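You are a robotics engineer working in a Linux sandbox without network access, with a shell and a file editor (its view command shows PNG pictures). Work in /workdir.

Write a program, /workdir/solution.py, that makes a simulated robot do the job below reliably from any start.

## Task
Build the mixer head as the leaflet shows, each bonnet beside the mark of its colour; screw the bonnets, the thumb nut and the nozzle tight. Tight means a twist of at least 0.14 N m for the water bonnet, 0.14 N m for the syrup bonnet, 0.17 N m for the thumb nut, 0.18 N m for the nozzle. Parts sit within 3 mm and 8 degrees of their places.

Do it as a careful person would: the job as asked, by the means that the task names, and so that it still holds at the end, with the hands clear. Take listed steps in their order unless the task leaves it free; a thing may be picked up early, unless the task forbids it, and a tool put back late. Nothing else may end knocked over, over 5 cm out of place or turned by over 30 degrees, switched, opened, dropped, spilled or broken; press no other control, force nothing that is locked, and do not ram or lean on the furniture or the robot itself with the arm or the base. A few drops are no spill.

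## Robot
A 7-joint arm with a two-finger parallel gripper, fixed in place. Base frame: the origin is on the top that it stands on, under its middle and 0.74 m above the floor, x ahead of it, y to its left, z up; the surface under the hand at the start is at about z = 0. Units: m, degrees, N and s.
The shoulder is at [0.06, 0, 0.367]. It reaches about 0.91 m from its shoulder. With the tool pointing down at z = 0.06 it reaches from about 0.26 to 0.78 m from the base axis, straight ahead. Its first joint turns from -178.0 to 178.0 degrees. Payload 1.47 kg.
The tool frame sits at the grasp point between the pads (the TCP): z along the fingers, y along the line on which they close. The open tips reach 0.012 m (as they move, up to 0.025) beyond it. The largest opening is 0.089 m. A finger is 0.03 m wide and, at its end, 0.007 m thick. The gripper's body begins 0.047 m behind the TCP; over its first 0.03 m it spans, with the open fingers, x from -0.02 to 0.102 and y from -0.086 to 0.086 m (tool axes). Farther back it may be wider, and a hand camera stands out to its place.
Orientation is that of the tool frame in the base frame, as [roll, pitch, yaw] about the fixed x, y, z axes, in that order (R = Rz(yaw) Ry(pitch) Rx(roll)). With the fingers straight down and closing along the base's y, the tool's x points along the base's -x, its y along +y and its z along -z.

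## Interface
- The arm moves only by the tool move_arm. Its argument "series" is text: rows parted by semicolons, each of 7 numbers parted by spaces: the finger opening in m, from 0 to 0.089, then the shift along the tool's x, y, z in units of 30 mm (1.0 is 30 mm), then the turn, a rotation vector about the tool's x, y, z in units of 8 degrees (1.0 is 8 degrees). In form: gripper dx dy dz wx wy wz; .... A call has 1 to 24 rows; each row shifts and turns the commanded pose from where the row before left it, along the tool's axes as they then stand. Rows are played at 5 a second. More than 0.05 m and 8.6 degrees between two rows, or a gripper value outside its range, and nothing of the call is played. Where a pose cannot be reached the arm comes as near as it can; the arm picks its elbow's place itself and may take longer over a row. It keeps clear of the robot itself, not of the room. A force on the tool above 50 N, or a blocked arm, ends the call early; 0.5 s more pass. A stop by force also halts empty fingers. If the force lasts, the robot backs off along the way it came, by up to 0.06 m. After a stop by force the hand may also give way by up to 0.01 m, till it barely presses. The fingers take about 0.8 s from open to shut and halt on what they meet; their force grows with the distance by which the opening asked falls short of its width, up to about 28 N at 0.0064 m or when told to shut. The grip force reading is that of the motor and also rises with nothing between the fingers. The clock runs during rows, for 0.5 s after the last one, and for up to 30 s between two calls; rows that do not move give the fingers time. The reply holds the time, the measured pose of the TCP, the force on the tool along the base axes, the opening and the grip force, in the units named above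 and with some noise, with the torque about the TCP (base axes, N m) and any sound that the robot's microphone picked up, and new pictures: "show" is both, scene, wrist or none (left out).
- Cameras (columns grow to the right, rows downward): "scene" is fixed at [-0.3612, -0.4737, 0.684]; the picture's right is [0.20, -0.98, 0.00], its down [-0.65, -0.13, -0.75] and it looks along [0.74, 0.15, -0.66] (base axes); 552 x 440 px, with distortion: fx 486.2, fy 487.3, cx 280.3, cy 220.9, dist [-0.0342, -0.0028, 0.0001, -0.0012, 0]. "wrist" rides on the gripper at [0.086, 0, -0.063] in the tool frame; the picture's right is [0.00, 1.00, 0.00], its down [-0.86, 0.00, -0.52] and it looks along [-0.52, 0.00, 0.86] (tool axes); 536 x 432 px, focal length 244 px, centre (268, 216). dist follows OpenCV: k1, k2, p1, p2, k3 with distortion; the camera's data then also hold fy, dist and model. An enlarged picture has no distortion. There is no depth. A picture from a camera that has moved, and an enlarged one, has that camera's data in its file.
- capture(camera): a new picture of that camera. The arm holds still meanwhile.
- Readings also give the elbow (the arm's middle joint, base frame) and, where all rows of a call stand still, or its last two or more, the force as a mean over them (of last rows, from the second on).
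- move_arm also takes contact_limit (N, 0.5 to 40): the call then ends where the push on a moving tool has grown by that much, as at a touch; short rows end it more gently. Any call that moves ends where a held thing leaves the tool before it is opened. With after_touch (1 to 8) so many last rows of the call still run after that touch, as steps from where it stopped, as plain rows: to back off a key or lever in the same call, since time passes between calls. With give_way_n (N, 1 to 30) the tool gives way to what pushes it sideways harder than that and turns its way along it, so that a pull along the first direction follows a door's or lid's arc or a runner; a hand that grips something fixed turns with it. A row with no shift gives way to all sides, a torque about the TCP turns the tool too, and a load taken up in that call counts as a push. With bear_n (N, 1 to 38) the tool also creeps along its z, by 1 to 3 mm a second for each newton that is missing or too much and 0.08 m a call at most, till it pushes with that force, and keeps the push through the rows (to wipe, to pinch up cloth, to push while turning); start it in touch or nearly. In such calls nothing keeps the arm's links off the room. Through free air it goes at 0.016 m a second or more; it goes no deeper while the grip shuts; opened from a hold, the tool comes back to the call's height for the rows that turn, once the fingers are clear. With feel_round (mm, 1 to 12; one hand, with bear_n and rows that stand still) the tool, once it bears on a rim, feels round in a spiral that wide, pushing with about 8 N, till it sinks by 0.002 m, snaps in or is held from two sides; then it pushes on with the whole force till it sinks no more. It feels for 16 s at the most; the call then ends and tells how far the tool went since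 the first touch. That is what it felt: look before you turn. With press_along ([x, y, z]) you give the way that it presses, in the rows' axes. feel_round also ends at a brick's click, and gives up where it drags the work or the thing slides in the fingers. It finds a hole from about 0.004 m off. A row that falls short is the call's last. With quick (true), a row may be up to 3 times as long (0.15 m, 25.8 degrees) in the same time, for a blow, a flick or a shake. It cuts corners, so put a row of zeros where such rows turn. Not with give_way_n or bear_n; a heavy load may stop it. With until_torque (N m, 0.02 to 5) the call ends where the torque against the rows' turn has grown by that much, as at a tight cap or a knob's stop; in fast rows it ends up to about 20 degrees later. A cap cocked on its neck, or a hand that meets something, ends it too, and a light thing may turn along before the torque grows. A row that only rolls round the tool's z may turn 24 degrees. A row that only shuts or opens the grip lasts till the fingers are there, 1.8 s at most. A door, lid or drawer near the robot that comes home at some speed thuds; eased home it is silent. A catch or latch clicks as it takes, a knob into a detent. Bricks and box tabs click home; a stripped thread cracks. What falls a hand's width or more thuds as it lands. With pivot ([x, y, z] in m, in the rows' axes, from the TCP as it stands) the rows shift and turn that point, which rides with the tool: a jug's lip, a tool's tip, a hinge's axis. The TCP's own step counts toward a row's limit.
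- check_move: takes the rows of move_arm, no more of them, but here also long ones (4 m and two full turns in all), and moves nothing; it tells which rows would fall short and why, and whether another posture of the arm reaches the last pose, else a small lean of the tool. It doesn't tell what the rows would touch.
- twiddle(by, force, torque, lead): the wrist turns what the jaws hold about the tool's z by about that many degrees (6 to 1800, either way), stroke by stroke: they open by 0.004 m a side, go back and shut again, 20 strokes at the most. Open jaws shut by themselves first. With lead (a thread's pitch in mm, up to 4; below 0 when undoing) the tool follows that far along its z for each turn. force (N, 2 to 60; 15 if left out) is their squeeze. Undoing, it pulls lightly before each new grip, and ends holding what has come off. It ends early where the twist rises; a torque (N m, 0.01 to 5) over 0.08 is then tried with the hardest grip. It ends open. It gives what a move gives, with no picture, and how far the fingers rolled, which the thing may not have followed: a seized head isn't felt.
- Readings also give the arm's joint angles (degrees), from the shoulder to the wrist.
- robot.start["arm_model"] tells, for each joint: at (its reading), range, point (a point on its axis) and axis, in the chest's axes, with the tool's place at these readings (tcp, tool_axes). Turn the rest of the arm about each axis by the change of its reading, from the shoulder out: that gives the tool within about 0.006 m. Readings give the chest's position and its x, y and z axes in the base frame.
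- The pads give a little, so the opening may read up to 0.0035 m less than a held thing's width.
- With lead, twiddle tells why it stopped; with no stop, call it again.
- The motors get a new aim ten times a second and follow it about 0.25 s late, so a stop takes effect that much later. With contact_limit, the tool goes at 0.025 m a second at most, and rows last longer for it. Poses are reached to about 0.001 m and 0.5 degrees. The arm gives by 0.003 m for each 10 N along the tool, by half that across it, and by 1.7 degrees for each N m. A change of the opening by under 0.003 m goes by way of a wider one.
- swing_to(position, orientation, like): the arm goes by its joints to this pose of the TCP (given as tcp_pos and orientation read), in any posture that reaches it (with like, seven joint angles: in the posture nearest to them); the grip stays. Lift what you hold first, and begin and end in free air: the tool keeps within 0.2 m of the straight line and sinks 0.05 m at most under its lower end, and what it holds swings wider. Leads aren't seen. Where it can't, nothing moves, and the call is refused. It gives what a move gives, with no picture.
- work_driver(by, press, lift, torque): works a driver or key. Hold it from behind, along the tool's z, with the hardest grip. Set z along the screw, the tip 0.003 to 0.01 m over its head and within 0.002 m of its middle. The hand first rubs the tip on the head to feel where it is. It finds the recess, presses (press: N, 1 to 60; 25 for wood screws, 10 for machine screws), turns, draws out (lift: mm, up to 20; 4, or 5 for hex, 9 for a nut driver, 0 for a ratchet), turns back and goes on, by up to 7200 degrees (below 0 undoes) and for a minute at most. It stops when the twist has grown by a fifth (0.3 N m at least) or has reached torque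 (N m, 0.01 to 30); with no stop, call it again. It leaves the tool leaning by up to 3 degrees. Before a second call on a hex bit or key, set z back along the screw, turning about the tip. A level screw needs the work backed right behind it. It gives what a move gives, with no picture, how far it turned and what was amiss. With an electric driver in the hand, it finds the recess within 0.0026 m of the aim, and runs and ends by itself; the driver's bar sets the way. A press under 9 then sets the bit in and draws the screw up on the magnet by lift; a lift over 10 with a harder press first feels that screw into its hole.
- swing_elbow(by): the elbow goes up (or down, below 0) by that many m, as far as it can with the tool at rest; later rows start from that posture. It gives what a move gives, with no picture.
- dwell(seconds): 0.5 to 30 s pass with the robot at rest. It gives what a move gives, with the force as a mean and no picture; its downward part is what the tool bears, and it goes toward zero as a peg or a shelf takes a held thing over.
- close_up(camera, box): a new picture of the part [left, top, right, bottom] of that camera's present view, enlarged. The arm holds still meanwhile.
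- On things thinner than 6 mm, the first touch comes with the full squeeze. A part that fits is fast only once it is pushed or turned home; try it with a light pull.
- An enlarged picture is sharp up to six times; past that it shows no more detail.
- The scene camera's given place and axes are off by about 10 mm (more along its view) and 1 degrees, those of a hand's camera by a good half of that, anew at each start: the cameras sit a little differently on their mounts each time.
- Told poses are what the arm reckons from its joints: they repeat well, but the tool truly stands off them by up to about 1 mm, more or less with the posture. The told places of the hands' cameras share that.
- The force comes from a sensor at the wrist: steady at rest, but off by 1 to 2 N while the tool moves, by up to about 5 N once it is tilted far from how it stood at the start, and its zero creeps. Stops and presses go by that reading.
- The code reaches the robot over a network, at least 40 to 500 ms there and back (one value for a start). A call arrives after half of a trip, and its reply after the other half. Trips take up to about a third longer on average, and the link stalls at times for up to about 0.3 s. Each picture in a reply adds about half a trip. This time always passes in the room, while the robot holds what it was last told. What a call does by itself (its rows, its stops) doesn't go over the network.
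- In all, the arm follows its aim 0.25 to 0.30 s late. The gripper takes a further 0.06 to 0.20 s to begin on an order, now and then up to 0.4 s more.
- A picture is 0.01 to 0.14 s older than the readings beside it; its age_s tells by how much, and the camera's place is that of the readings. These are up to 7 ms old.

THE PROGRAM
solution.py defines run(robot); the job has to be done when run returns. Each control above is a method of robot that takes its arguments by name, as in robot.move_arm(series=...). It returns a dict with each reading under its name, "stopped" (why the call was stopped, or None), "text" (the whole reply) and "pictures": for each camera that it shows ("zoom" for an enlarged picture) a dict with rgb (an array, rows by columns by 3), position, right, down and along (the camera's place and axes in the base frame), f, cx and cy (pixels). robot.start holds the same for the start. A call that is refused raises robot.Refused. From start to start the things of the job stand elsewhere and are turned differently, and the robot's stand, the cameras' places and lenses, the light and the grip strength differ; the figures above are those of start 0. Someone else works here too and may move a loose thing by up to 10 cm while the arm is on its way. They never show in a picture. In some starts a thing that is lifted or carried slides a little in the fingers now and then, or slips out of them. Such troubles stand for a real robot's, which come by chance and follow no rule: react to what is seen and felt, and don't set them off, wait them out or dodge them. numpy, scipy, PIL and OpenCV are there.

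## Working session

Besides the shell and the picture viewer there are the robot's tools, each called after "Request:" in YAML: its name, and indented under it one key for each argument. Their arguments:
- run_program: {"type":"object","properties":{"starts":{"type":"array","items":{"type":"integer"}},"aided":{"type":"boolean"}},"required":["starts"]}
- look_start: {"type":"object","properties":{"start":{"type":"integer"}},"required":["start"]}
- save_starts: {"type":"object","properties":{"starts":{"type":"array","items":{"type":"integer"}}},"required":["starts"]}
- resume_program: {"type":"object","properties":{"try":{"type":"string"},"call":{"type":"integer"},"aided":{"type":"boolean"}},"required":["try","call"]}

Start 0 reads:
time_s: 0.0
tcp_pos: [0.3002, -0.2702, 0.3107]
orientation: [180.0, 0.0, -180.0]
wrist_force: [0.0, 0.0, 0.0]
torque: [0.0, 0.0, 0.0]
opening: 0.0889
gripper_force: 0.1
joint angles: [-53.8, -19.9, 5.0, 139.6, 2.0, 60.3, 129.9]
elbow: [0.034, 0.044, 0.66]
chest position: [0.0001, -0.0001, 0.3669]
chest axes: [[1.0, 0.0004, 0.0], [-0.0004, 1.0, 0.0], [0.0, 0.0, 1.0]]
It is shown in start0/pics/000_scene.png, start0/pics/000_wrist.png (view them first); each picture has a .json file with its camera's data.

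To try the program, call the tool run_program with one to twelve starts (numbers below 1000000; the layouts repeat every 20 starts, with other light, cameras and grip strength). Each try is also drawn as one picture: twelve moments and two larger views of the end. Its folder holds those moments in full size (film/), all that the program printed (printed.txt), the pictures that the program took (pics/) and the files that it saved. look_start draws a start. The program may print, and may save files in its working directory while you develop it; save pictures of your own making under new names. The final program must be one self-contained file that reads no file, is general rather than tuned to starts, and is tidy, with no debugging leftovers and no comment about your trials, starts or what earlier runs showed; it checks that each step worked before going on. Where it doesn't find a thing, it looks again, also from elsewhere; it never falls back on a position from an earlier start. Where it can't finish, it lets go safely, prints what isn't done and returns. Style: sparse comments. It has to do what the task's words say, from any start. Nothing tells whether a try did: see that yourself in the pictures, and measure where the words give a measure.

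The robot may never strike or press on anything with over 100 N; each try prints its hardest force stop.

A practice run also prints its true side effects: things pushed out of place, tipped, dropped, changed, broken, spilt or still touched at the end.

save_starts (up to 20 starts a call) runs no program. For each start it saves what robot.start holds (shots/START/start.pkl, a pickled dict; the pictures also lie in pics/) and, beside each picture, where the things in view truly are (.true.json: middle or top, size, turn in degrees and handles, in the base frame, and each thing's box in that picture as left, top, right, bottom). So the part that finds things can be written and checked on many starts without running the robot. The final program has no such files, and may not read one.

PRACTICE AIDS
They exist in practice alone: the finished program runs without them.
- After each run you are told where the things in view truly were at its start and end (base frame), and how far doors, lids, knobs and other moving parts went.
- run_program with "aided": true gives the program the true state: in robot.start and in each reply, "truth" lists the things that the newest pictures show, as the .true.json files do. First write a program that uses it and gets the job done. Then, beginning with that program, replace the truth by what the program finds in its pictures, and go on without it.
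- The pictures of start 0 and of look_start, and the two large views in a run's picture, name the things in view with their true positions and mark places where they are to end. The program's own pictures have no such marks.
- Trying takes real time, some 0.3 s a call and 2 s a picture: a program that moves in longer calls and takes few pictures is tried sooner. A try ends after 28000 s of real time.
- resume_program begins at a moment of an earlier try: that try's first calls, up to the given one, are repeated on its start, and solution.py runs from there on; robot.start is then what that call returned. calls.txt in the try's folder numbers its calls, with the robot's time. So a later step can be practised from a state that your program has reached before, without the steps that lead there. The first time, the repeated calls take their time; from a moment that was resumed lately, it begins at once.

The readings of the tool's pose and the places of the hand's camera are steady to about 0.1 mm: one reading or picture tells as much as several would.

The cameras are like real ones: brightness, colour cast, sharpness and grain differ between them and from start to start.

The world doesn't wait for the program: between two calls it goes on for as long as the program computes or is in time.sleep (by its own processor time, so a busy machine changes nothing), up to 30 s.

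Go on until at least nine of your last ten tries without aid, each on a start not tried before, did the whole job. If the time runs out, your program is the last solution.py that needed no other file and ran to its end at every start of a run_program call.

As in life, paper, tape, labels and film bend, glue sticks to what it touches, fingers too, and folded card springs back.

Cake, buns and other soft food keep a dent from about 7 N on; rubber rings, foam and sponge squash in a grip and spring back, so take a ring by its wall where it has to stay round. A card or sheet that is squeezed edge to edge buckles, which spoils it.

```bash
cd /workdir; ls -laR . | head -50; cat start0/pics/*.json; nproc; free -g; python3 -c "import cv2, scipy, numpy; print(cv2.__version__, scipy.__version__, numpy.__version__)"
```

```text
.:
total 16
drwxr-xr-x  4 agent agent 4096 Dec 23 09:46 .
drwxr-xr-x 22 root  root  4096 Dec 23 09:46 ..
drwxr-xr-x  2 agent agent 4096 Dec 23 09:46 pics
drwxr-xr-x  3 agent agent 4096 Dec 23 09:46 start0

./pics:
total 8
drwxr-xr-x 2 agent agent 4096 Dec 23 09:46 .
drwxr-xr-x 4 agent agent 4096 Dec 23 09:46 ..

./start0:
total 12
drwxr-xr-x 3 agent agent 4096 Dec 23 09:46 .
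drwxr-xr-x 4 agent agent 4096 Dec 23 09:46 ..
drwxr-xr-x 2 agent agent 4096 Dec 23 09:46 pics

./start0/pics:
total 776
drwxr-xr-x 2 agent agent   4096 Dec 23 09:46 .
drwxr-xr-x 3 agent agent   4096 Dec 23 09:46 ..
-rw-r--r-- 1 agent agent    278 Jan  1  1970 000_scene.json
-rw-r--r-- 1 agent agent 397663 Jan  1  1970 000_scene.png
-rw-r--r-- 1 agent agent    195 Jan  1  1970 000_wrist.json
-rw-r--r-- 1 agent agent 376767 Jan  1  1970 000_wrist.png
{"position": [-0.3612, -0.4737, 0.684], "right": [0.203, -0.9792, 0.0], "down": [-0.6452, -0.1338, -0.7522], "along": [0.7365, 0.1527, -0.6589], "f": 486.2, "cx": 280.3, "cy": 220.9, "fy": 487.3, "dist": [-0.0342, -0.0028, 0.0001, -0.0012, 0], "model": "radial", "age_s": 0.128}{"position": [0.2137, -0.2698, 0.3737], "right": [-0.0016, 1.0, 0.0017], "down": [0.8559, 0.0005, 0.5173], "along": [0.5173, 0.0023, -0.8559], "f": 244.3, "cx": 268.0, "cy": 216.0, "age_s": 0.12}2
               total        used        free      shared  buff/cache   available
Mem:               3           0           3           0           0           3
Swap:              0           0           0
4.12.0 1.16.1 2.3.5
```

View /workdir/start0/pics/000_scene.png

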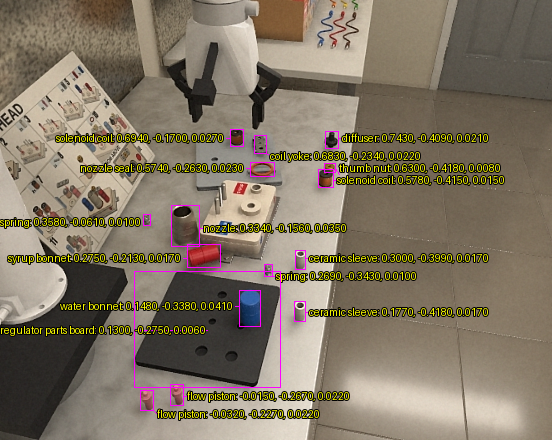

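View /workdir/start0/pics/000_wrist.png

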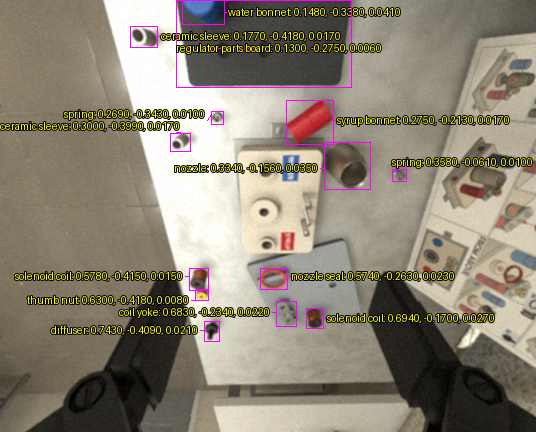

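Request:
save_starts:
  starts: [0,1,2,3,4,5,6,7,8,9,10,11,12,13,14,15,16,17,18,19]

```text
shots/0: start.pkl, pics/000_scene.true.json, pics/000_wrist.true.json
shots/1: start.pkl, pics/000_scene.true.json, pics/000_wrist.true.json
shots/2: start.pkl, pics/000_scene.true.json, pics/000_wrist.true.json
shots/3: start.pkl, pics/000_scene.true.json, pics/000_wrist.true.json
shots/4: start.pkl, pics/000_scene.true.json, pics/000_wrist.true.json
shots/5: start.pkl, pics/000_scene.true.json, pics/000_wrist.true.json
shots/6: start.pkl, pics/000_scene.true.json, pics/000_wrist.true.json
shots/7: start.pkl, pics/000_scene.true.json, pics/000_wrist.true.json
shots/8: start.pkl, pics/000_scene.true.json, pics/000_wrist.true.json
shots/9: start.pkl, pics/000_scene.true.json, pics/000_wrist.true.json
shots/10: start.pkl, pics/000_scene.true.json, pics/000_wrist.true.json
shots/11: start.pkl, pics/000_scene.true.json, pics/000_wrist.true.json
shots/12: start.pkl, pics/000_scene.true.json, pics/000_wrist.true.json
shots/13: start.pkl, pics/000_scene.true.json, pics/000_wrist.true.json
shots/14: start.pkl, pics/000_scene.true.json, pics/000_wrist.true.json
shots/15: start.pkl, pics/000_scene.true.json, pics/000_wrist.true.json
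shots/16: start.pkl, pics/000_scene.true.json, pics/000_wrist.true.json
shots/17: start.pkl, pics/000_scene.true.json, pics/000_wrist.true.json
shots/18: start.pkl, pics/000_scene.true.json, pics/000_wrist.true.json
shots/19: start.pkl, pics/000_scene.true.json, pics/000_wrist.true.json
```

Request:
look_start:
  start: 1

```text
time_s: 0.0
tcp_pos: [0.3342, 0.1337, 0.3038]
orientation: [180.0, 0.1, -180.0]
wrist_force: [0.0, 0.0, 0.0]
torque: [0.0, 0.0, 0.0]
opening: 0.0887
gripper_force: 0.1
joint angles: [57.4, -36.1, -28.1, 149.3, -17.9, 64.5, -138.0]
elbow: [0.008, -0.127, 0.6309]
chest position: [-0.0001, -0.0002, 0.367]
chest axes: [[1.0, 0.0, 0.0], [0.0, 1.0, 0.0], [0.0, 0.0, 1.0]]
pictures: runs/002_start1/pics/000_scene.png, runs/002_start1/pics/000_wrist.png
```

```bash
cd /workdir; cat shots/0/pics/000_scene.true.json; echo; cat shots/0/pics/000_wrist.true.json; echo; python3 -c "
import pickle
d=pickle.load(open('shots/0/start.pkl','rb'))
for k,v in d.items():
    if k=='pictures':
        for c,p in v.items(): print(c,{a:(b if a!='rgb' else b.shape) for a,b in p.items()})
    else: print(k,v)
"; ls shots/0/pics
```

```text
{"time_s": 0.0, "things": [{"name": "ceramic sleeve", "centre": [0.3, -0.399, 0.017], "size": [0.018, 0.018, 0.034], "yaw": -120.0, "tilt": 0, "foot_top_z": [0.0, 0.034], "box": [295, 250, 305, 269]}, {"name": "flow piston", "centre": [-0.015, -0.267, 0.022], "size": [0.016, 0.016, 0.043], "yaw": 167.0, "tilt": 0, "foot_top_z": [0.0, 0.043], "box": [170, 384, 183, 405]}, {"name": "spring", "centre": [0.269, -0.343, 0.01], "size": [0.014, 0.014, 0.02], "yaw": 169.0, "tilt": 0, "foot_top_z": [0.0, 0.02], "box": [264, 264, 272, 276]}, {"name": "solenoid coil", "centre": [0.694, -0.17, 0.027], "size": [0.032, 0.032, 0.03], "yaw": 19.0, "tilt":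 0, "foot_top_z": [0.012, 0.042], "box": [230, 129, 243, 146]}, {"name": "ceramic sleeve", "centre": [0.177, -0.418, 0.017], "size": [0.018, 0.018, 0.034], "yaw": 133.0, "tilt": 0, "foot_top_z": [0.0, 0.034], "box": [294, 301, 305, 321]}, {"name": "flow piston", "centre": [-0.032, -0.227, 0.022], "size": [0.016, 0.016, 0.043], "yaw": -83.0, "tilt": 0, "foot_top_z": [0.0, 0.043], "box": [140, 390, 153, 410]}, {"name": "spring", "centre": [0.358, -0.061, 0.01], "size": [0.014, 0.014, 0.02], "yaw": 5.0, "tilt": 0, "foot_top_z": [0.0, 0.02], "box": [143, 214, 150, 225]}, {"name": "solenoid coil", "centre": [0.578, -0.415, 0.015], "size": [0.032, 0.032, 0.03], "yaw": -34.0, "tilt": 0, "foot_top_z": [0.0, 0.03], "box": [318, 169, 333, 187]}, {"name": "coil yoke", "centre": [0.683, -0.234, 0.022], "size": [0.08, 0.024, 0.004], "yaw": 19.0, "tilt": 0, "foot_top_z": [0.02, 0.024], "box": [254, 135, 266, 153]}, {"name": "nozzle seal", "centre": [0.574, -0.263, 0.023], "size": [0.054, 0.054, 0.005], "yaw": 19.0, "tilt": 0, "foot_top_z": [0.02, 0.025], "box": [250, 162, 274, 176]}, {"name": "diffuser", "centre": [0.743, -0.409, 0.021], "size": [0.034, 0.034, 0.042], "yaw": 28.0, "tilt": 0, "foot_top_z": [0.0, 0.042], "box": [325, 131, 338, 148]}, {"name": "water bonnet", "centre": [0.148, -0.338, 0.041], "size": [0.033, 0.033, 0.057], "yaw": -102.0, "tilt": 0, "foot_top_z": [0.012, 0.069], "box": [239, 290, 260, 326]}, {"name": "syrup bonnet", "centre": [0.275, -0.213, 0.017], "size": [0.033, 0.033, 0.057], "yaw": -146.0, "tilt": 90, "foot_top_z": [-0.006, 0.039], "box": [187, 244, 220, 267]}, {"name": "thumb nut", "centre": [0.63, -0.418, 0.008], "size": [0.025, 0.025, 0.016], "yaw": -43.0, "tilt": 0, "foot_top_z": [0.0, 0.016], "box": [324, 163, 335, 172]}, {"name": "nozzle", "centre":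 [0.334, -0.156, 0.035], "size": [0.052, 0.052, 0.07], "yaw": -62.0, "tilt": 0, "foot_top_z": [0.0, 0.07], "box": [171, 205, 199, 246]}, {"name": "regulator parts board", "centre": [0.13, -0.275, 0.006], "size": [0.2, 0.2, 0.012], "yaw": 0.0, "tilt": 0, "foot_top_z": [0.0, 0.012], "box": [134, 271, 280, 387]}]}
{"time_s": 0.0, "things": [{"name": "ceramic sleeve", "centre": [0.3, -0.399, 0.017], "size": [0.018, 0.018, 0.034], "yaw": -120.0, "tilt": 0, "foot_top_z": [0.0, 0.034], "box": [170, 133, 190, 151]}, {"name": "flow piston", "centre": [-0.015, -0.267, 0.022], "size": [0.016, 0.016, 0.043], "yaw": 167.0, "tilt": 0, "foot_top_z": [0.0, 0.043]}, {"name": "spring", "centre": [0.269, -0.343, 0.01], "size": [0.014, 0.014, 0.02], "yaw": 169.0, "tilt": 0, "foot_top_z": [0.0, 0.02], "box": [211, 111, 223, 124]}, {"name": "solenoid coil", "centre": [0.694, -0.17, 0.027], "size": [0.032, 0.032, 0.03], "yaw": 19.0, "tilt": 0, "foot_top_z": [0.012, 0.042], "box": [306, 308, 323, 328]}, {"name": "ceramic sleeve", "centre": [0.177, -0.418, 0.017], "size": [0.018, 0.018, 0.034], "yaw": 133.0, "tilt": 0, "foot_top_z": [0.0, 0.034], "box": [130, 26, 157, 47]}, {"name": "flow piston", "centre": [-0.032, -0.227, 0.022], "size": [0.016, 0.016, 0.043], "yaw": -83.0, "tilt": 0, "foot_top_z": [0.0, 0.043]}, {"name": "spring", "centre": [0.358, -0.061, 0.01], "size": [0.014, 0.014, 0.02], "yaw": 5.0, "tilt": 0, "foot_top_z": [0.0, 0.02], "box": [392, 169, 406, 181]}, {"name": "solenoid coil", "centre": [0.578, -0.415, 0.015], "size": [0.032, 0.032, 0.03], "yaw": -34.0, "tilt": 0, "foot_top_z": [0.0, 0.03], "box": [189, 268, 208, 290]}, {"name": "coil yoke", "centre": [0.683, -0.234, 0.022], "size": [0.08, 0.024, 0.004], "yaw": 19.0, "tilt": 0, "foot_top_z": [0.02, 0.024], "box": [276, 301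, 296, 326]}, {"name": "nozzle seal", "centre": [0.574, -0.263, 0.023], "size": [0.054, 0.054, 0.005], "yaw": 19.0, "tilt": 0, "foot_top_z": [0.02, 0.025], "box": [260, 268, 287, 289]}, {"name": "diffuser", "centre": [0.743, -0.409, 0.021], "size": [0.034, 0.034, 0.042], "yaw": 28.0, "tilt": 0, "foot_top_z": [0.0, 0.042], "box": [204, 321, 219, 341]}, {"name": "water bonnet", "centre": [0.148, -0.338, 0.041], "size": [0.033, 0.033, 0.057], "yaw": -102.0, "tilt": 0, "foot_top_z": [0.012, 0.069], "box": [182, 0, 224, 24]}, {"name": "syrup bonnet", "centre": [0.275, -0.213, 0.017], "size": [0.033, 0.033, 0.057], "yaw": -146.0, "tilt": 90, "foot_top_z": [-0.006, 0.039], "box": [286, 100, 333, 144]}, {"name": "thumb nut", "centre": [0.63, -0.418, 0.008], "size": [0.025, 0.025, 0.016], "yaw": -43.0, "tilt": 0, "foot_top_z": [0.0, 0.016], "box": [195, 289, 208, 300]}, {"name": "nozzle", "centre": [0.334, -0.156, 0.035], "size": [0.052, 0.052, 0.07], "yaw": -62.0, "tilt": 0, "foot_top_z": [0.0, 0.07], "box": [324, 142, 370, 189]}, {"name": "regulator parts board", "centre": [0.13, -0.275, 0.006], "size": [0.2, 0.2, 0.012], "yaw": 0.0, "tilt": 0, "foot_top_z": [0.0, 0.012], "box": [176, 0, 351, 87]}]}
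stopped None
text time_s: 0.0
tcp_pos: [0.3002, -0.2702, 0.3107]
orientation: [180.0, 0.0, -180.0]
wrist_force: [0.0, 0.0, 0.0]
torque: [0.0, 0.0, 0.0]
opening: 0.0889
gripper_force: 0.1
joint angles: [-53.8, -19.9, 5.0, 139.6, 2.0, 60.3, 129.9]
elbow: [0.034, 0.044, 0.66]
chest position: [0.0001, -0.0001, 0.3669]
chest axes: [[1.0, 0.0004, 0.0], [-0.0004, 1.0, 0.0], [0.0, 0.0, 1.0]]
time_s 0.0
tcp_pos [0.3002, -0.2702, 0.3107]
orientation [180.0, 0.0, -180.0]
wrist_force [0.0, 0.0, 0.0]
torque [0.0, 0.0, 0.0]
opening 0.0889
gripper_force 0.1
joint angles [-53.8, -19.9, 5.0, 139.6, 2.0, 60.3, 129.9]
elbow [0.034, 0.044, 0.66]
chest position [0.0001, -0.0001, 0.3669]
chest axes [[1.0, 0.0004, 0.0], [-0.0004, 1.0, 0.0], [0.0, 0.0, 1.0]]
scene {'position': array([-0.3612, -0.4737,  0.684 ]), 'right': array([ 0.203 , -0.9792,  0.    ]), 'down': array([-0.6452, -0.1338, -0.7522]), 'along': array([ 0.7365,  0.1527, -0.6589]), 'f': 486.2, 'cx': 280.3, 'cy': 220.9, 'fy': 487.3, 'dist': array([-0.0342, -0.0028,  0.0001, -0.0012,  0.    ]), 'model': 'radial', 'age_s': 0.128, 'rgb': (440, 552, 3)}
wrist {'position': array([ 0.2137, -0.2698,  0.3737]), 'right': array([-0.0016,  1.    ,  0.0017]), 'down': array([8.559e-01, 5.000e-04, 5.173e-01]), 'along': array([ 0.5173,  0.0023, -0.8559]), 'f': 244.3, 'cx': 268.0, 'cy': 216.0, 'age_s': 0.12, 'rgb': (432, 536, 3)}
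arm_model {'at': [-53.79, -19.91, 5.0, 139.61, 2.01, 60.27, 129.91], 'range': [[-175.0, 175.0], [-116.0, 118.0], [-175.0, 175.0], [-3.0, 181.0], [-175.0, 175.0], [-95.0, 178.0], [-175.0, 175.0]], 'point': [[0.06, 0.0, 0.0], [0.06, 0.0, 0.0], [0.0011, 0.0805, 0.2755], [0.0338, 0.0435, 0.2933], [0.2514, -0.2122, 0.1906], [0.2514, -0.2122, 0.1906], [0.3002, -0.2704, 0.0936]], 'axis': [[0.0, 0.0, 1.0], [0.8069, 0.5907, 0.0], [-0.2011, 0.2747, 0.9402], [0.7554, 0.6546, -0.0297], [0.5573, -0.6657, -0.4963], [0.767, 0.6417, 0.0007], [0.0003, 0.0008, -1.0]], 'slides': [False, False, False, False, False, False, False], 'tcp': [0.3002, -0.2703, -0.0562], 'tool_axes': [[-1.0, -0.0001, -0.0003], [-0.0001, 1.0, 0.0008], [0.0003, 0.0008, -1.0]]}
000_scene.json
000_scene.png
000_scene.true.json
000_wrist.json
000_wrist.png
000_wrist.true.json
```

View /workdir/runs/002_start1/pics/000_scene.png

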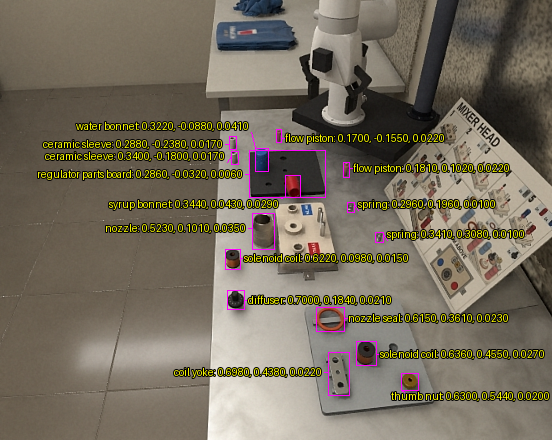

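View /workdir/runs/002_start1/pics/000_wrist.png

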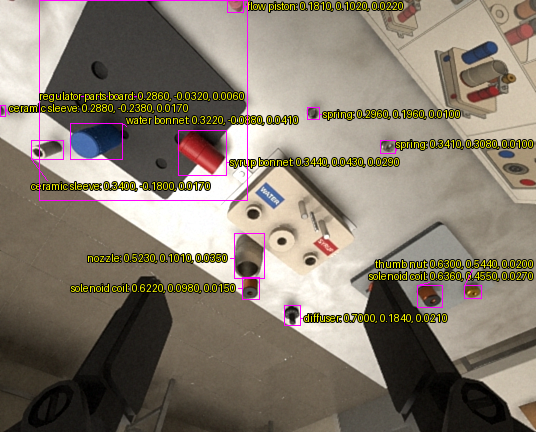

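```bash
cd /workdir; mkdir -p dev tmp; cat > dev/montage.py <<'E'
import pickle, numpy as np, cv2
for cam in ['scene','wrist']:
  for g in range(2):
    ims=[]
    for s in range(g*10,g*10+10):
        d=pickle.load(open(f'shots/{s}/start.pkl','rb'))
        im=d['pictures'][cam]['rgb'][:,:,::-1].copy()
        im=cv2.resize(im,(500,400))
        cv2.putText(im,str(s),(5,25),0,1,(0,255,255),2)
        ims.append(im)
    ims+= [np.zeros_like(ims[0])]*2
    cv2.imwrite(f'tmp/m_{cam}{g}.png',np.vstack([np.hstack(ims[i*4:i*4+4]) for i in range(3)]))
E
python3 dev/montage.py
python3 - <<'E'
import json,pickle
for s in range(20):
    d=pickle.load(open(f'/workdir/shots/{s}/start.pkl','rb'))
    t=json.load(open(f'/workdir/shots/{s}/pics/000_scene.true.json'))
    print(s,d['tcp_pos'],d['pictures']['scene']['position'],d['pictures']['scene']['rgb'].shape,d['pictures']['wrist']['rgb'].shape,d['pictures']['wrist']['f'],len(t['things']), [(x['name'],x['tilt']) for x in t['things'] if x['tilt']])
E
```

```text
0 [0.3002, -0.2702, 0.3107] [-0.3612 -0.4737  0.684 ] (440, 552, 3) (432, 536, 3) 244.3 16 [('syrup bonnet', 90)]
1 [0.3342, 0.1337, 0.3038] [1.0657 0.6146 0.7384] (440, 552, 3) (432, 536, 3) 244.3 16 [('syrup bonnet', 90)]
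2 [0.2683, -0.3638, 0.2816] [ 0.6353 -1.0313  0.7468] (440, 552, 3) (432, 536, 3) 244.3 16 [('syrup bonnet', 90)]
3 [-0.0076, -0.4814, 0.3453] [ 0.7781 -0.8528  0.7954] (440, 552, 3) (432, 536, 3) 244.3 16 [('nozzle', 7)]
4 [0.4514, -0.1012, 0.2867] [ 0.6556 -1.1114  0.6493] (440, 552, 3) (432, 536, 3) 244.3 16 [('spring', 90)]
5 [0.4527, -0.0969, 0.3176] [ 0.6201 -0.9784  0.8098] (440, 552, 3) (432, 536, 3) 244.3 16 [('ceramic sleeve', 90), ('flow piston', 85)]
6 [0.4494, -0.1112, 0.2749] [ 1.0174 -0.4939  0.7705] (440, 552, 3) (432, 536, 3) 244.3 16 [('syrup bonnet', 76), ('thumb nut', 90)]
7 [0.4133, -0.2743, 0.3264] [ 1.0831 -0.5329  0.812 ] (440, 552, 3) (432, 536, 3) 244.3 16 [('water bonnet', 90), ('nozzle', 6)]
8 [0.3924, 0.1445, 0.3851] [ 1.2248 -0.0867  0.708 ] (440, 552, 3) (432, 536, 3) 244.3 16 [('syrup bonnet', 89)]
9 [0.1811, -0.3123, 0.2862] [ 1.082  -0.7029  0.7484] (440, 552, 3) (432, 536, 3) 244.3 16 [('water bonnet', 90), ('syrup bonnet', 90)]
10 [0.0307, -0.4916, 0.3773] [ 1.1425 -0.339   0.6318] (440, 552, 3) (432, 536, 3) 244.3 16 [('ceramic sleeve', 90)]
11 [0.372, 0.1569, 0.3429] [-0.3437  0.5805  0.6925] (440, 552, 3) (432, 536, 3) 244.3 16 []
12 [0.47, 0.2529, 0.2823] [ 1.3896 -0.3663  1.011 ] (440, 552, 3) (432, 536, 3) 244.3 16 [('syrup bonnet', 90)]
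13 [0.5058, -0.1712, 0.2784] [0.2546 0.582  0.7312] (440, 552, 3) (432, 536, 3) 244.3 16 []
14 [0.4139, -0.2069, 0.3173] [1.2296 0.3553 0.6201] (440, 552, 3) (432, 536, 3) 244.3 16 [('water bonnet', 90)]
15 [0.2883, 0.3275, 0.375] [ 0.1721 -0.4224  0.7089] (440, 552, 3) (432, 536, 3) 244.3 16 [('ceramic sleeve', 90)]
16 [0.0103, -0.4076, 0.3344] [0.879  0.1374 0.753 ] (440, 552, 3) (432, 536, 3) 244.3 16 [('flow piston', 85)]
17 [0.1555, 0.3405, 0.3427] [1.0987 0.7187 0.7164] (440, 552, 3) (432, 536, 3) 244.3 16 [('flow piston', 85), ('syrup bonnet', 90)]
18 [0.2777, 0.3742, 0.3828] [1.2936 0.4272 0.6117] (440, 552, 3) (432, 536, 3) 244.3 16 [('flow piston', 84)]
19 [0.451, 0.1039, 0.3079] [1.1636 0.4736 0.6333] (440, 552, 3) (432, 536, 3) 244.3 16 [('spring', 90)]
```

View /workdir/tmp/m_scene0.png

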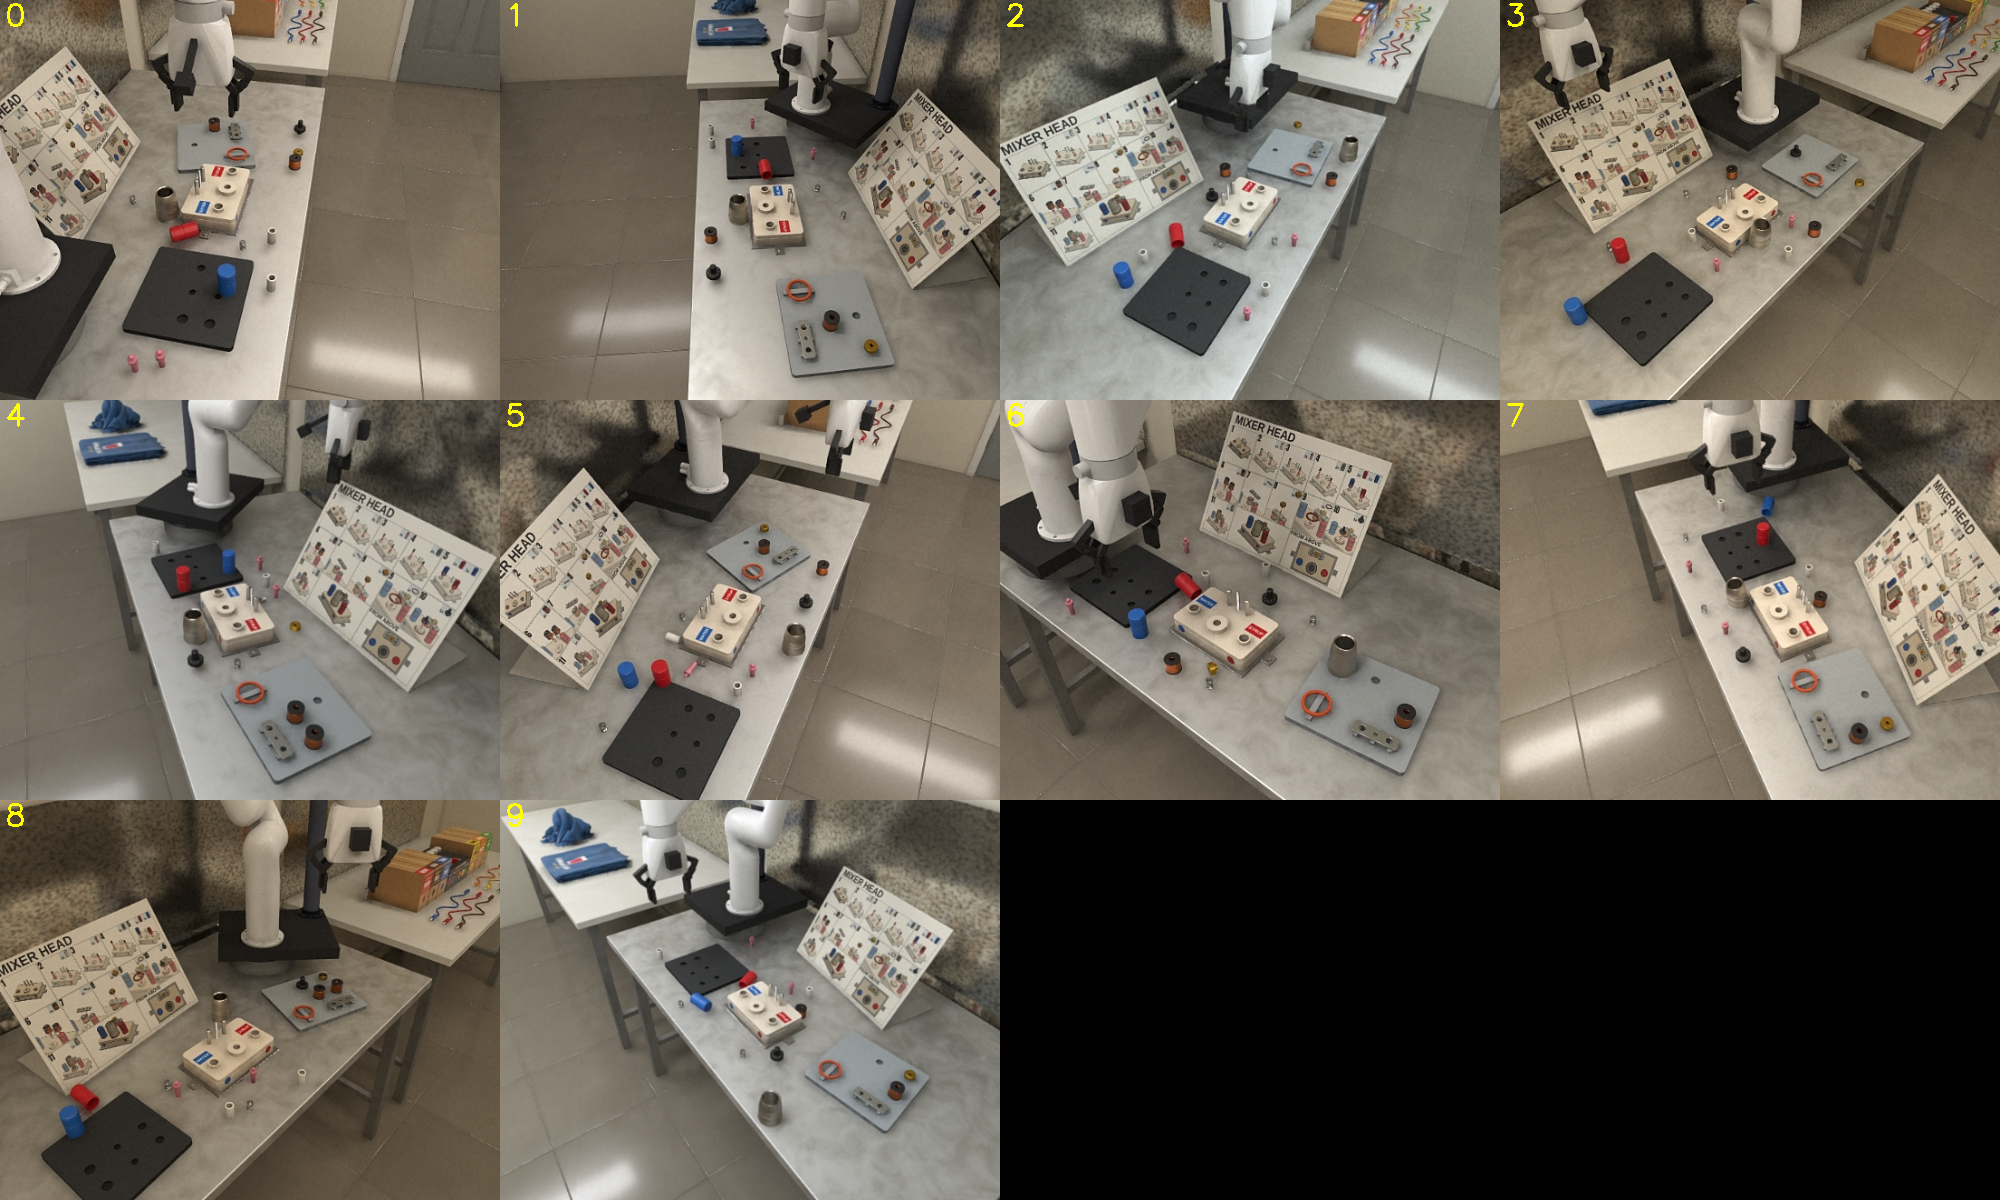

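View /workdir/tmp/m_scene1.png

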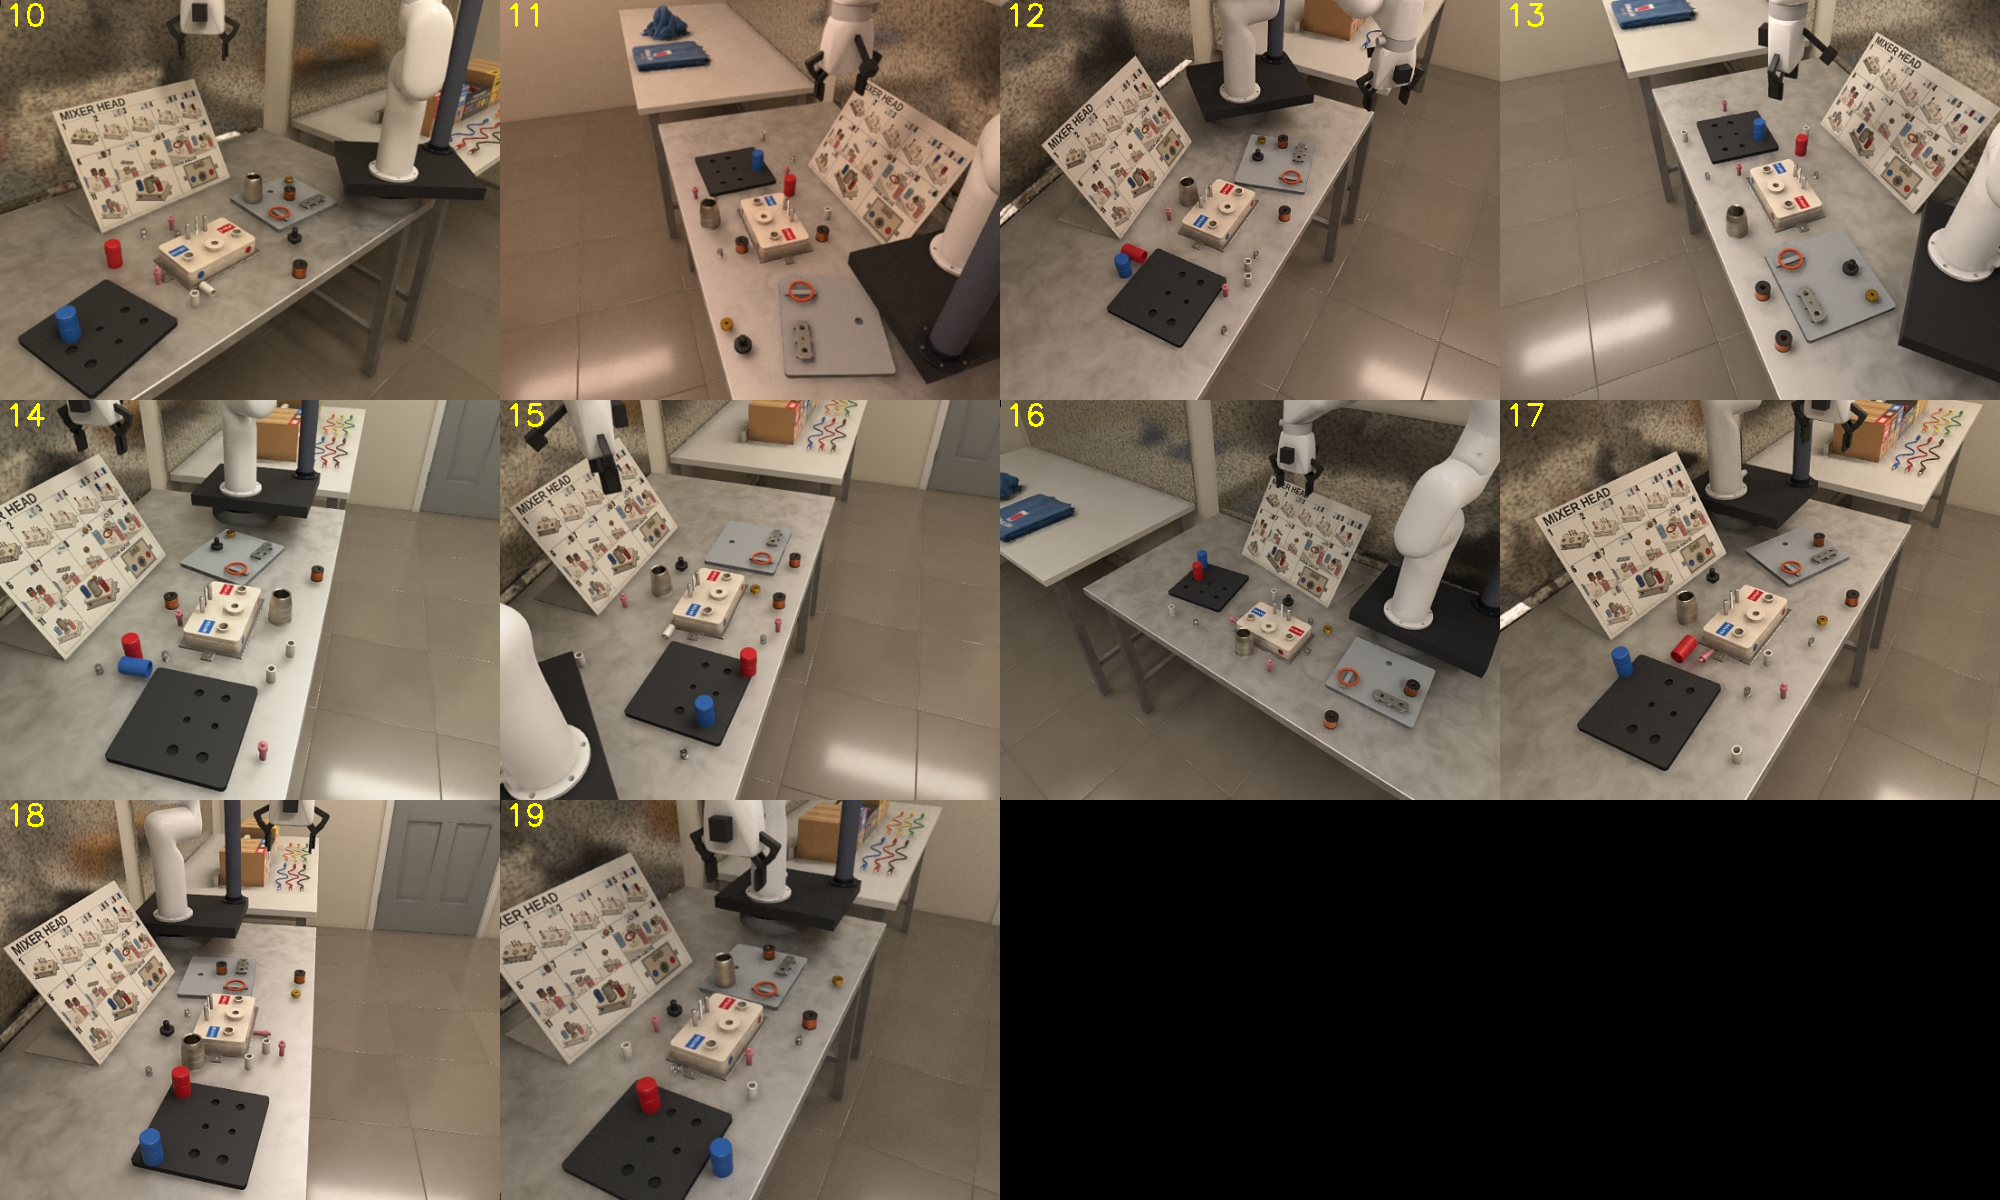

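```bash
cd /workdir; cat > solution.py <<'E'
import numpy as np, cv2
def run(robot):
    print([m for m in dir(robot) if not m.startswith('_')])
    # leaflet on start 6
    for i,box in enumerate([[215,5,440,220],[215,5,330,110],[300,20,440,130],[215,70,330,180],[300,100,420,220],[170,195,320,320],[300,260,500,420],[60,150,230,270]]):
        r=robot.close_up(camera='scene',box=box)
        p=r['pictures']['zoom']
        print({k:(v if k!='rgb' else v.shape) for k,v in p.items()}, r['text'])
E
```

```text
(no output)
```

Request:
run_program:
  starts: [6]
  aided: true

```text
start 6: the program ran to its end; ended at 3 s after 8 calls; force stops 0; side effects: none; picture: runs/003_start6/film.png
truly, at the start (base frame, m): ceramic sleeve middle [0.362, 0.133, 0.017], turned 138.0 degrees; flow piston middle [0.244, 0.189, 0.022], turned 27.0 degrees; spring middle [0.62, 0.181, 0.01], turned -135.0 degrees; solenoid coil middle [0.884, 0.075, 0.027], turned 8.0 degrees; ceramic sleeve middle [0.448, 0.241, 0.017], turned -62.0 degrees; flow piston middle [0.204, -0.118, 0.022], turned 100.0 degrees; spring middle [0.565, -0.075, 0.01], turned -126.0 degrees; solenoid coil middle [0.482, -0.087, 0.015], turned -55.0 degrees; coil yoke middle [0.862, 0.014, 0.022], turned 8.0 degrees; nozzle seal middle [0.749, 0.005, 0.023], turned 8.0 degrees; diffuser middle [0.513, 0.173, 0.021], turned -7.0 degrees; water bonnet middle [0.362, -0.065, 0.029], turned 167.0 degrees; syrup bonnet middle [0.353, 0.085, 0.023], turned -136.0 degrees; thumb nut middle [0.547, -0.045, 0.012], turned -26.0 degrees; nozzle middle [0.734, 0.109, 0.047], turned 98.0 degrees; regulator parts board middle [0.23, 0.025, 0.006], turned 0.0 degrees
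truly, at the end (base frame, m): ceramic sleeve middle [0.362, 0.133, 0.017], turned 138.0 degrees; flow piston middle [0.244, 0.189, 0.022], turned 27.0 degrees; spring middle [0.62, 0.181, 0.01], turned -135.0 degrees; solenoid coil middle [0.884, 0.075, 0.027], turned 8.0 degrees; ceramic sleeve middle [0.448, 0.241, 0.017], turned -62.0 degrees; flow piston middle [0.204, -0.118, 0.022], turned 100.0 degrees; spring middle [0.565, -0.075, 0.01], turned -126.0 degrees; solenoid coil middle [0.482, -0.087, 0.015], turned -55.0 degrees; coil yoke middle [0.862, 0.014, 0.022], turned 8.0 degrees; nozzle seal middle [0.749, 0.005, 0.023], turned 8.0 degrees; diffuser middle [0.513, 0.173, 0.021], turned -7.0 degrees; water bonnet middle [0.362, -0.065, 0.029], turned 167.0 degrees; syrup bonnet middle [0.353, 0.085, 0.023], turned -136.0 degrees; thumb nut middle [0.547, -0.045, 0.012], turned -26.0 degrees; nozzle middle [0.734, 0.109, 0.047], turned 98.0 degrees; regulator parts board middle [0.23, 0.025, 0.006], turned 0.0 degrees
['Refused', 'start']
{'position': array([ 1.0174, -0.4939,  0.7705]), 'right': array([0.7729, 0.6345, 0.    ]), 'down': array([ 0.4312, -0.5253, -0.7336]), 'along': array([-0.4655,  0.567 , -0.6796]), 'f': 1178.7, 'cx': 177.9, 'cy': 444.6, 'age_s': 0.115, 'rgb': (443, 552, 3)} 2.05 times; it has an f, cx and cy of its own
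{'position': array([ 1.0174, -0.4939,  0.7705]), 'right': array([0.7729, 0.6345, 0.    ]), 'down': array([ 0.4312, -0.5253, -0.7336]), 'along': array([-0.4655,  0.567 , -0.6796]), 'f': 2409.0, 'cx': 308.1, 'cy': 906.1, 'age_s': 0.076, 'rgb': (443, 552, 3)} 4.18 times; it has an f, cx and cy of its own
{'position': array([ 1.0174, -0.4939,  0.7705]), 'right': array([0.7729, 0.6345, 0.    ]), 'down': array([ 0.4312, -0.5253, -0.7336]), 'along': array([-0.4655,  0.567 , -0.6796]), 'f': 2248.4, 'cx': -77.0, 'cy': 792.9, 'age_s': 0.058, 'rgb': (443, 552, 3)} 3.90 times; it has an f, cx and cy of its own
{'position': array([ 1.0174, -0.4939,  0.7705]), 'right': array([0.7729, 0.6345, 0.    ]), 'down': array([ 0.4312, -0.5253, -0.7336]), 'along': array([-0.4655,  0.567 , -0.6796]), 'f': 2314.9, 'cx': 307.0, 'cy': 606.9, 'age_s': 0.076, 'rgb': (443, 552, 3)} 4.02 times; it has an f, cx and cy of its own
{'position': array([ 1.0174, -0.4939,  0.7705]), 'right': array([0.7729, 0.6345, 0.    ]), 'down': array([ 0.4312, -0.5253, -0.7336]), 'along': array([-0.4655,  0.567 , -0.6796]), 'f': 2122.0, 'cx': -18.9, 'cy': 446.2, 'age_s': 0.094, 'rgb': (443, 552, 3)} 3.68 times; it has an f, cx and cy of its own
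{'position': array([ 1.0174, -0.4939,  0.7705]), 'right': array([0.7729, 0.6345, 0.    ]), 'down': array([ 0.4312, -0.5253, -0.7336]), 'along': array([-0.4655,  0.567 , -0.6796]), 'f': 2041.8, 'cx': 401.2, 'cy': 91.4, 'age_s': 0.075, 'rgb': (443, 552, 3)} 3.54 times; it has an f, cx and cy of its own
{'position': array([ 1.0174, -0.4939,  0.7705]), 'right': array([0.7729, 0.6345, 0.    ]), 'down': array([ 0.4312, -0.5253, -0.7336]), 'along': array([-0.4655,  0.567 , -0.6796]), 'f': 1570.6, 'cx': -53.9, 'cy': -105.6, 'age_s': 0.093, 'rgb': (443, 552, 3)} 2.73 times; it has an f, cx and cy of its own
{'position': array([ 1.0174, -0.4939,  0.7705]), 'right': array([0.7729, 0.6345, 0.    ]), 'down': array([ 0.4312, -0.5253, -0.7336]), 'along': array([-0.4655,  0.567 , -0.6796]), 'f': 1860.6, 'cx': 714.5, 'cy': 256.8, 'age_s': 0.074, 'rgb': (443, 552, 3)} 3.23 times; it has an f, cx and cy of its own
```

```bash
cd /workdir; ls runs/003_start6 runs/003_start6/pics; cat runs/003_start6/calls.txt; python3 - <<'E'
import cv2,glob,numpy as np
fs=sorted(glob.glob('/workdir/runs/003_start6/pics/*zoom*.png'))
ims=[cv2.imread(f) for f in fs]
cv2.imwrite('/workdir/tmp/a.png',cv2.resize(np.vstack([np.hstack(ims[1:3]),np.hstack(ims[3:5])]),None,fx=1.6,fy=1.6,interpolation=cv2.INTER_CUBIC))
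cv2.imwrite('/workdir/tmp/b.png',cv2.resize(np.vstack([np.hstack([ims[0],ims[5]]),np.hstack(ims[6:8])]),None,fx=1.6,fy=1.6,interpolation=cv2.INTER_CUBIC))
E
```

```text
runs/003_start6:
calls.txt
film
film.png
pics
printed.txt
solution.py

runs/003_start6/pics:
000_scene.json
000_scene.png
000_wrist.json
000_wrist.png
001_zoom.json
001_zoom.png
002_zoom.json
002_zoom.png
003_zoom.json
003_zoom.png
004_zoom.json
004_zoom.png
005_zoom.json
005_zoom.png
006_zoom.json
006_zoom.png
007_zoom.json
007_zoom.png
008_zoom.json
008_zoom.png
1 0.1 s close_up
2 0.5 s close_up
3 0.9 s close_up
4 1.2 s close_up
5 1.6 s close_up
6 1.9 s close_up
7 2.3 s close_up
8 2.7 s close_up
```

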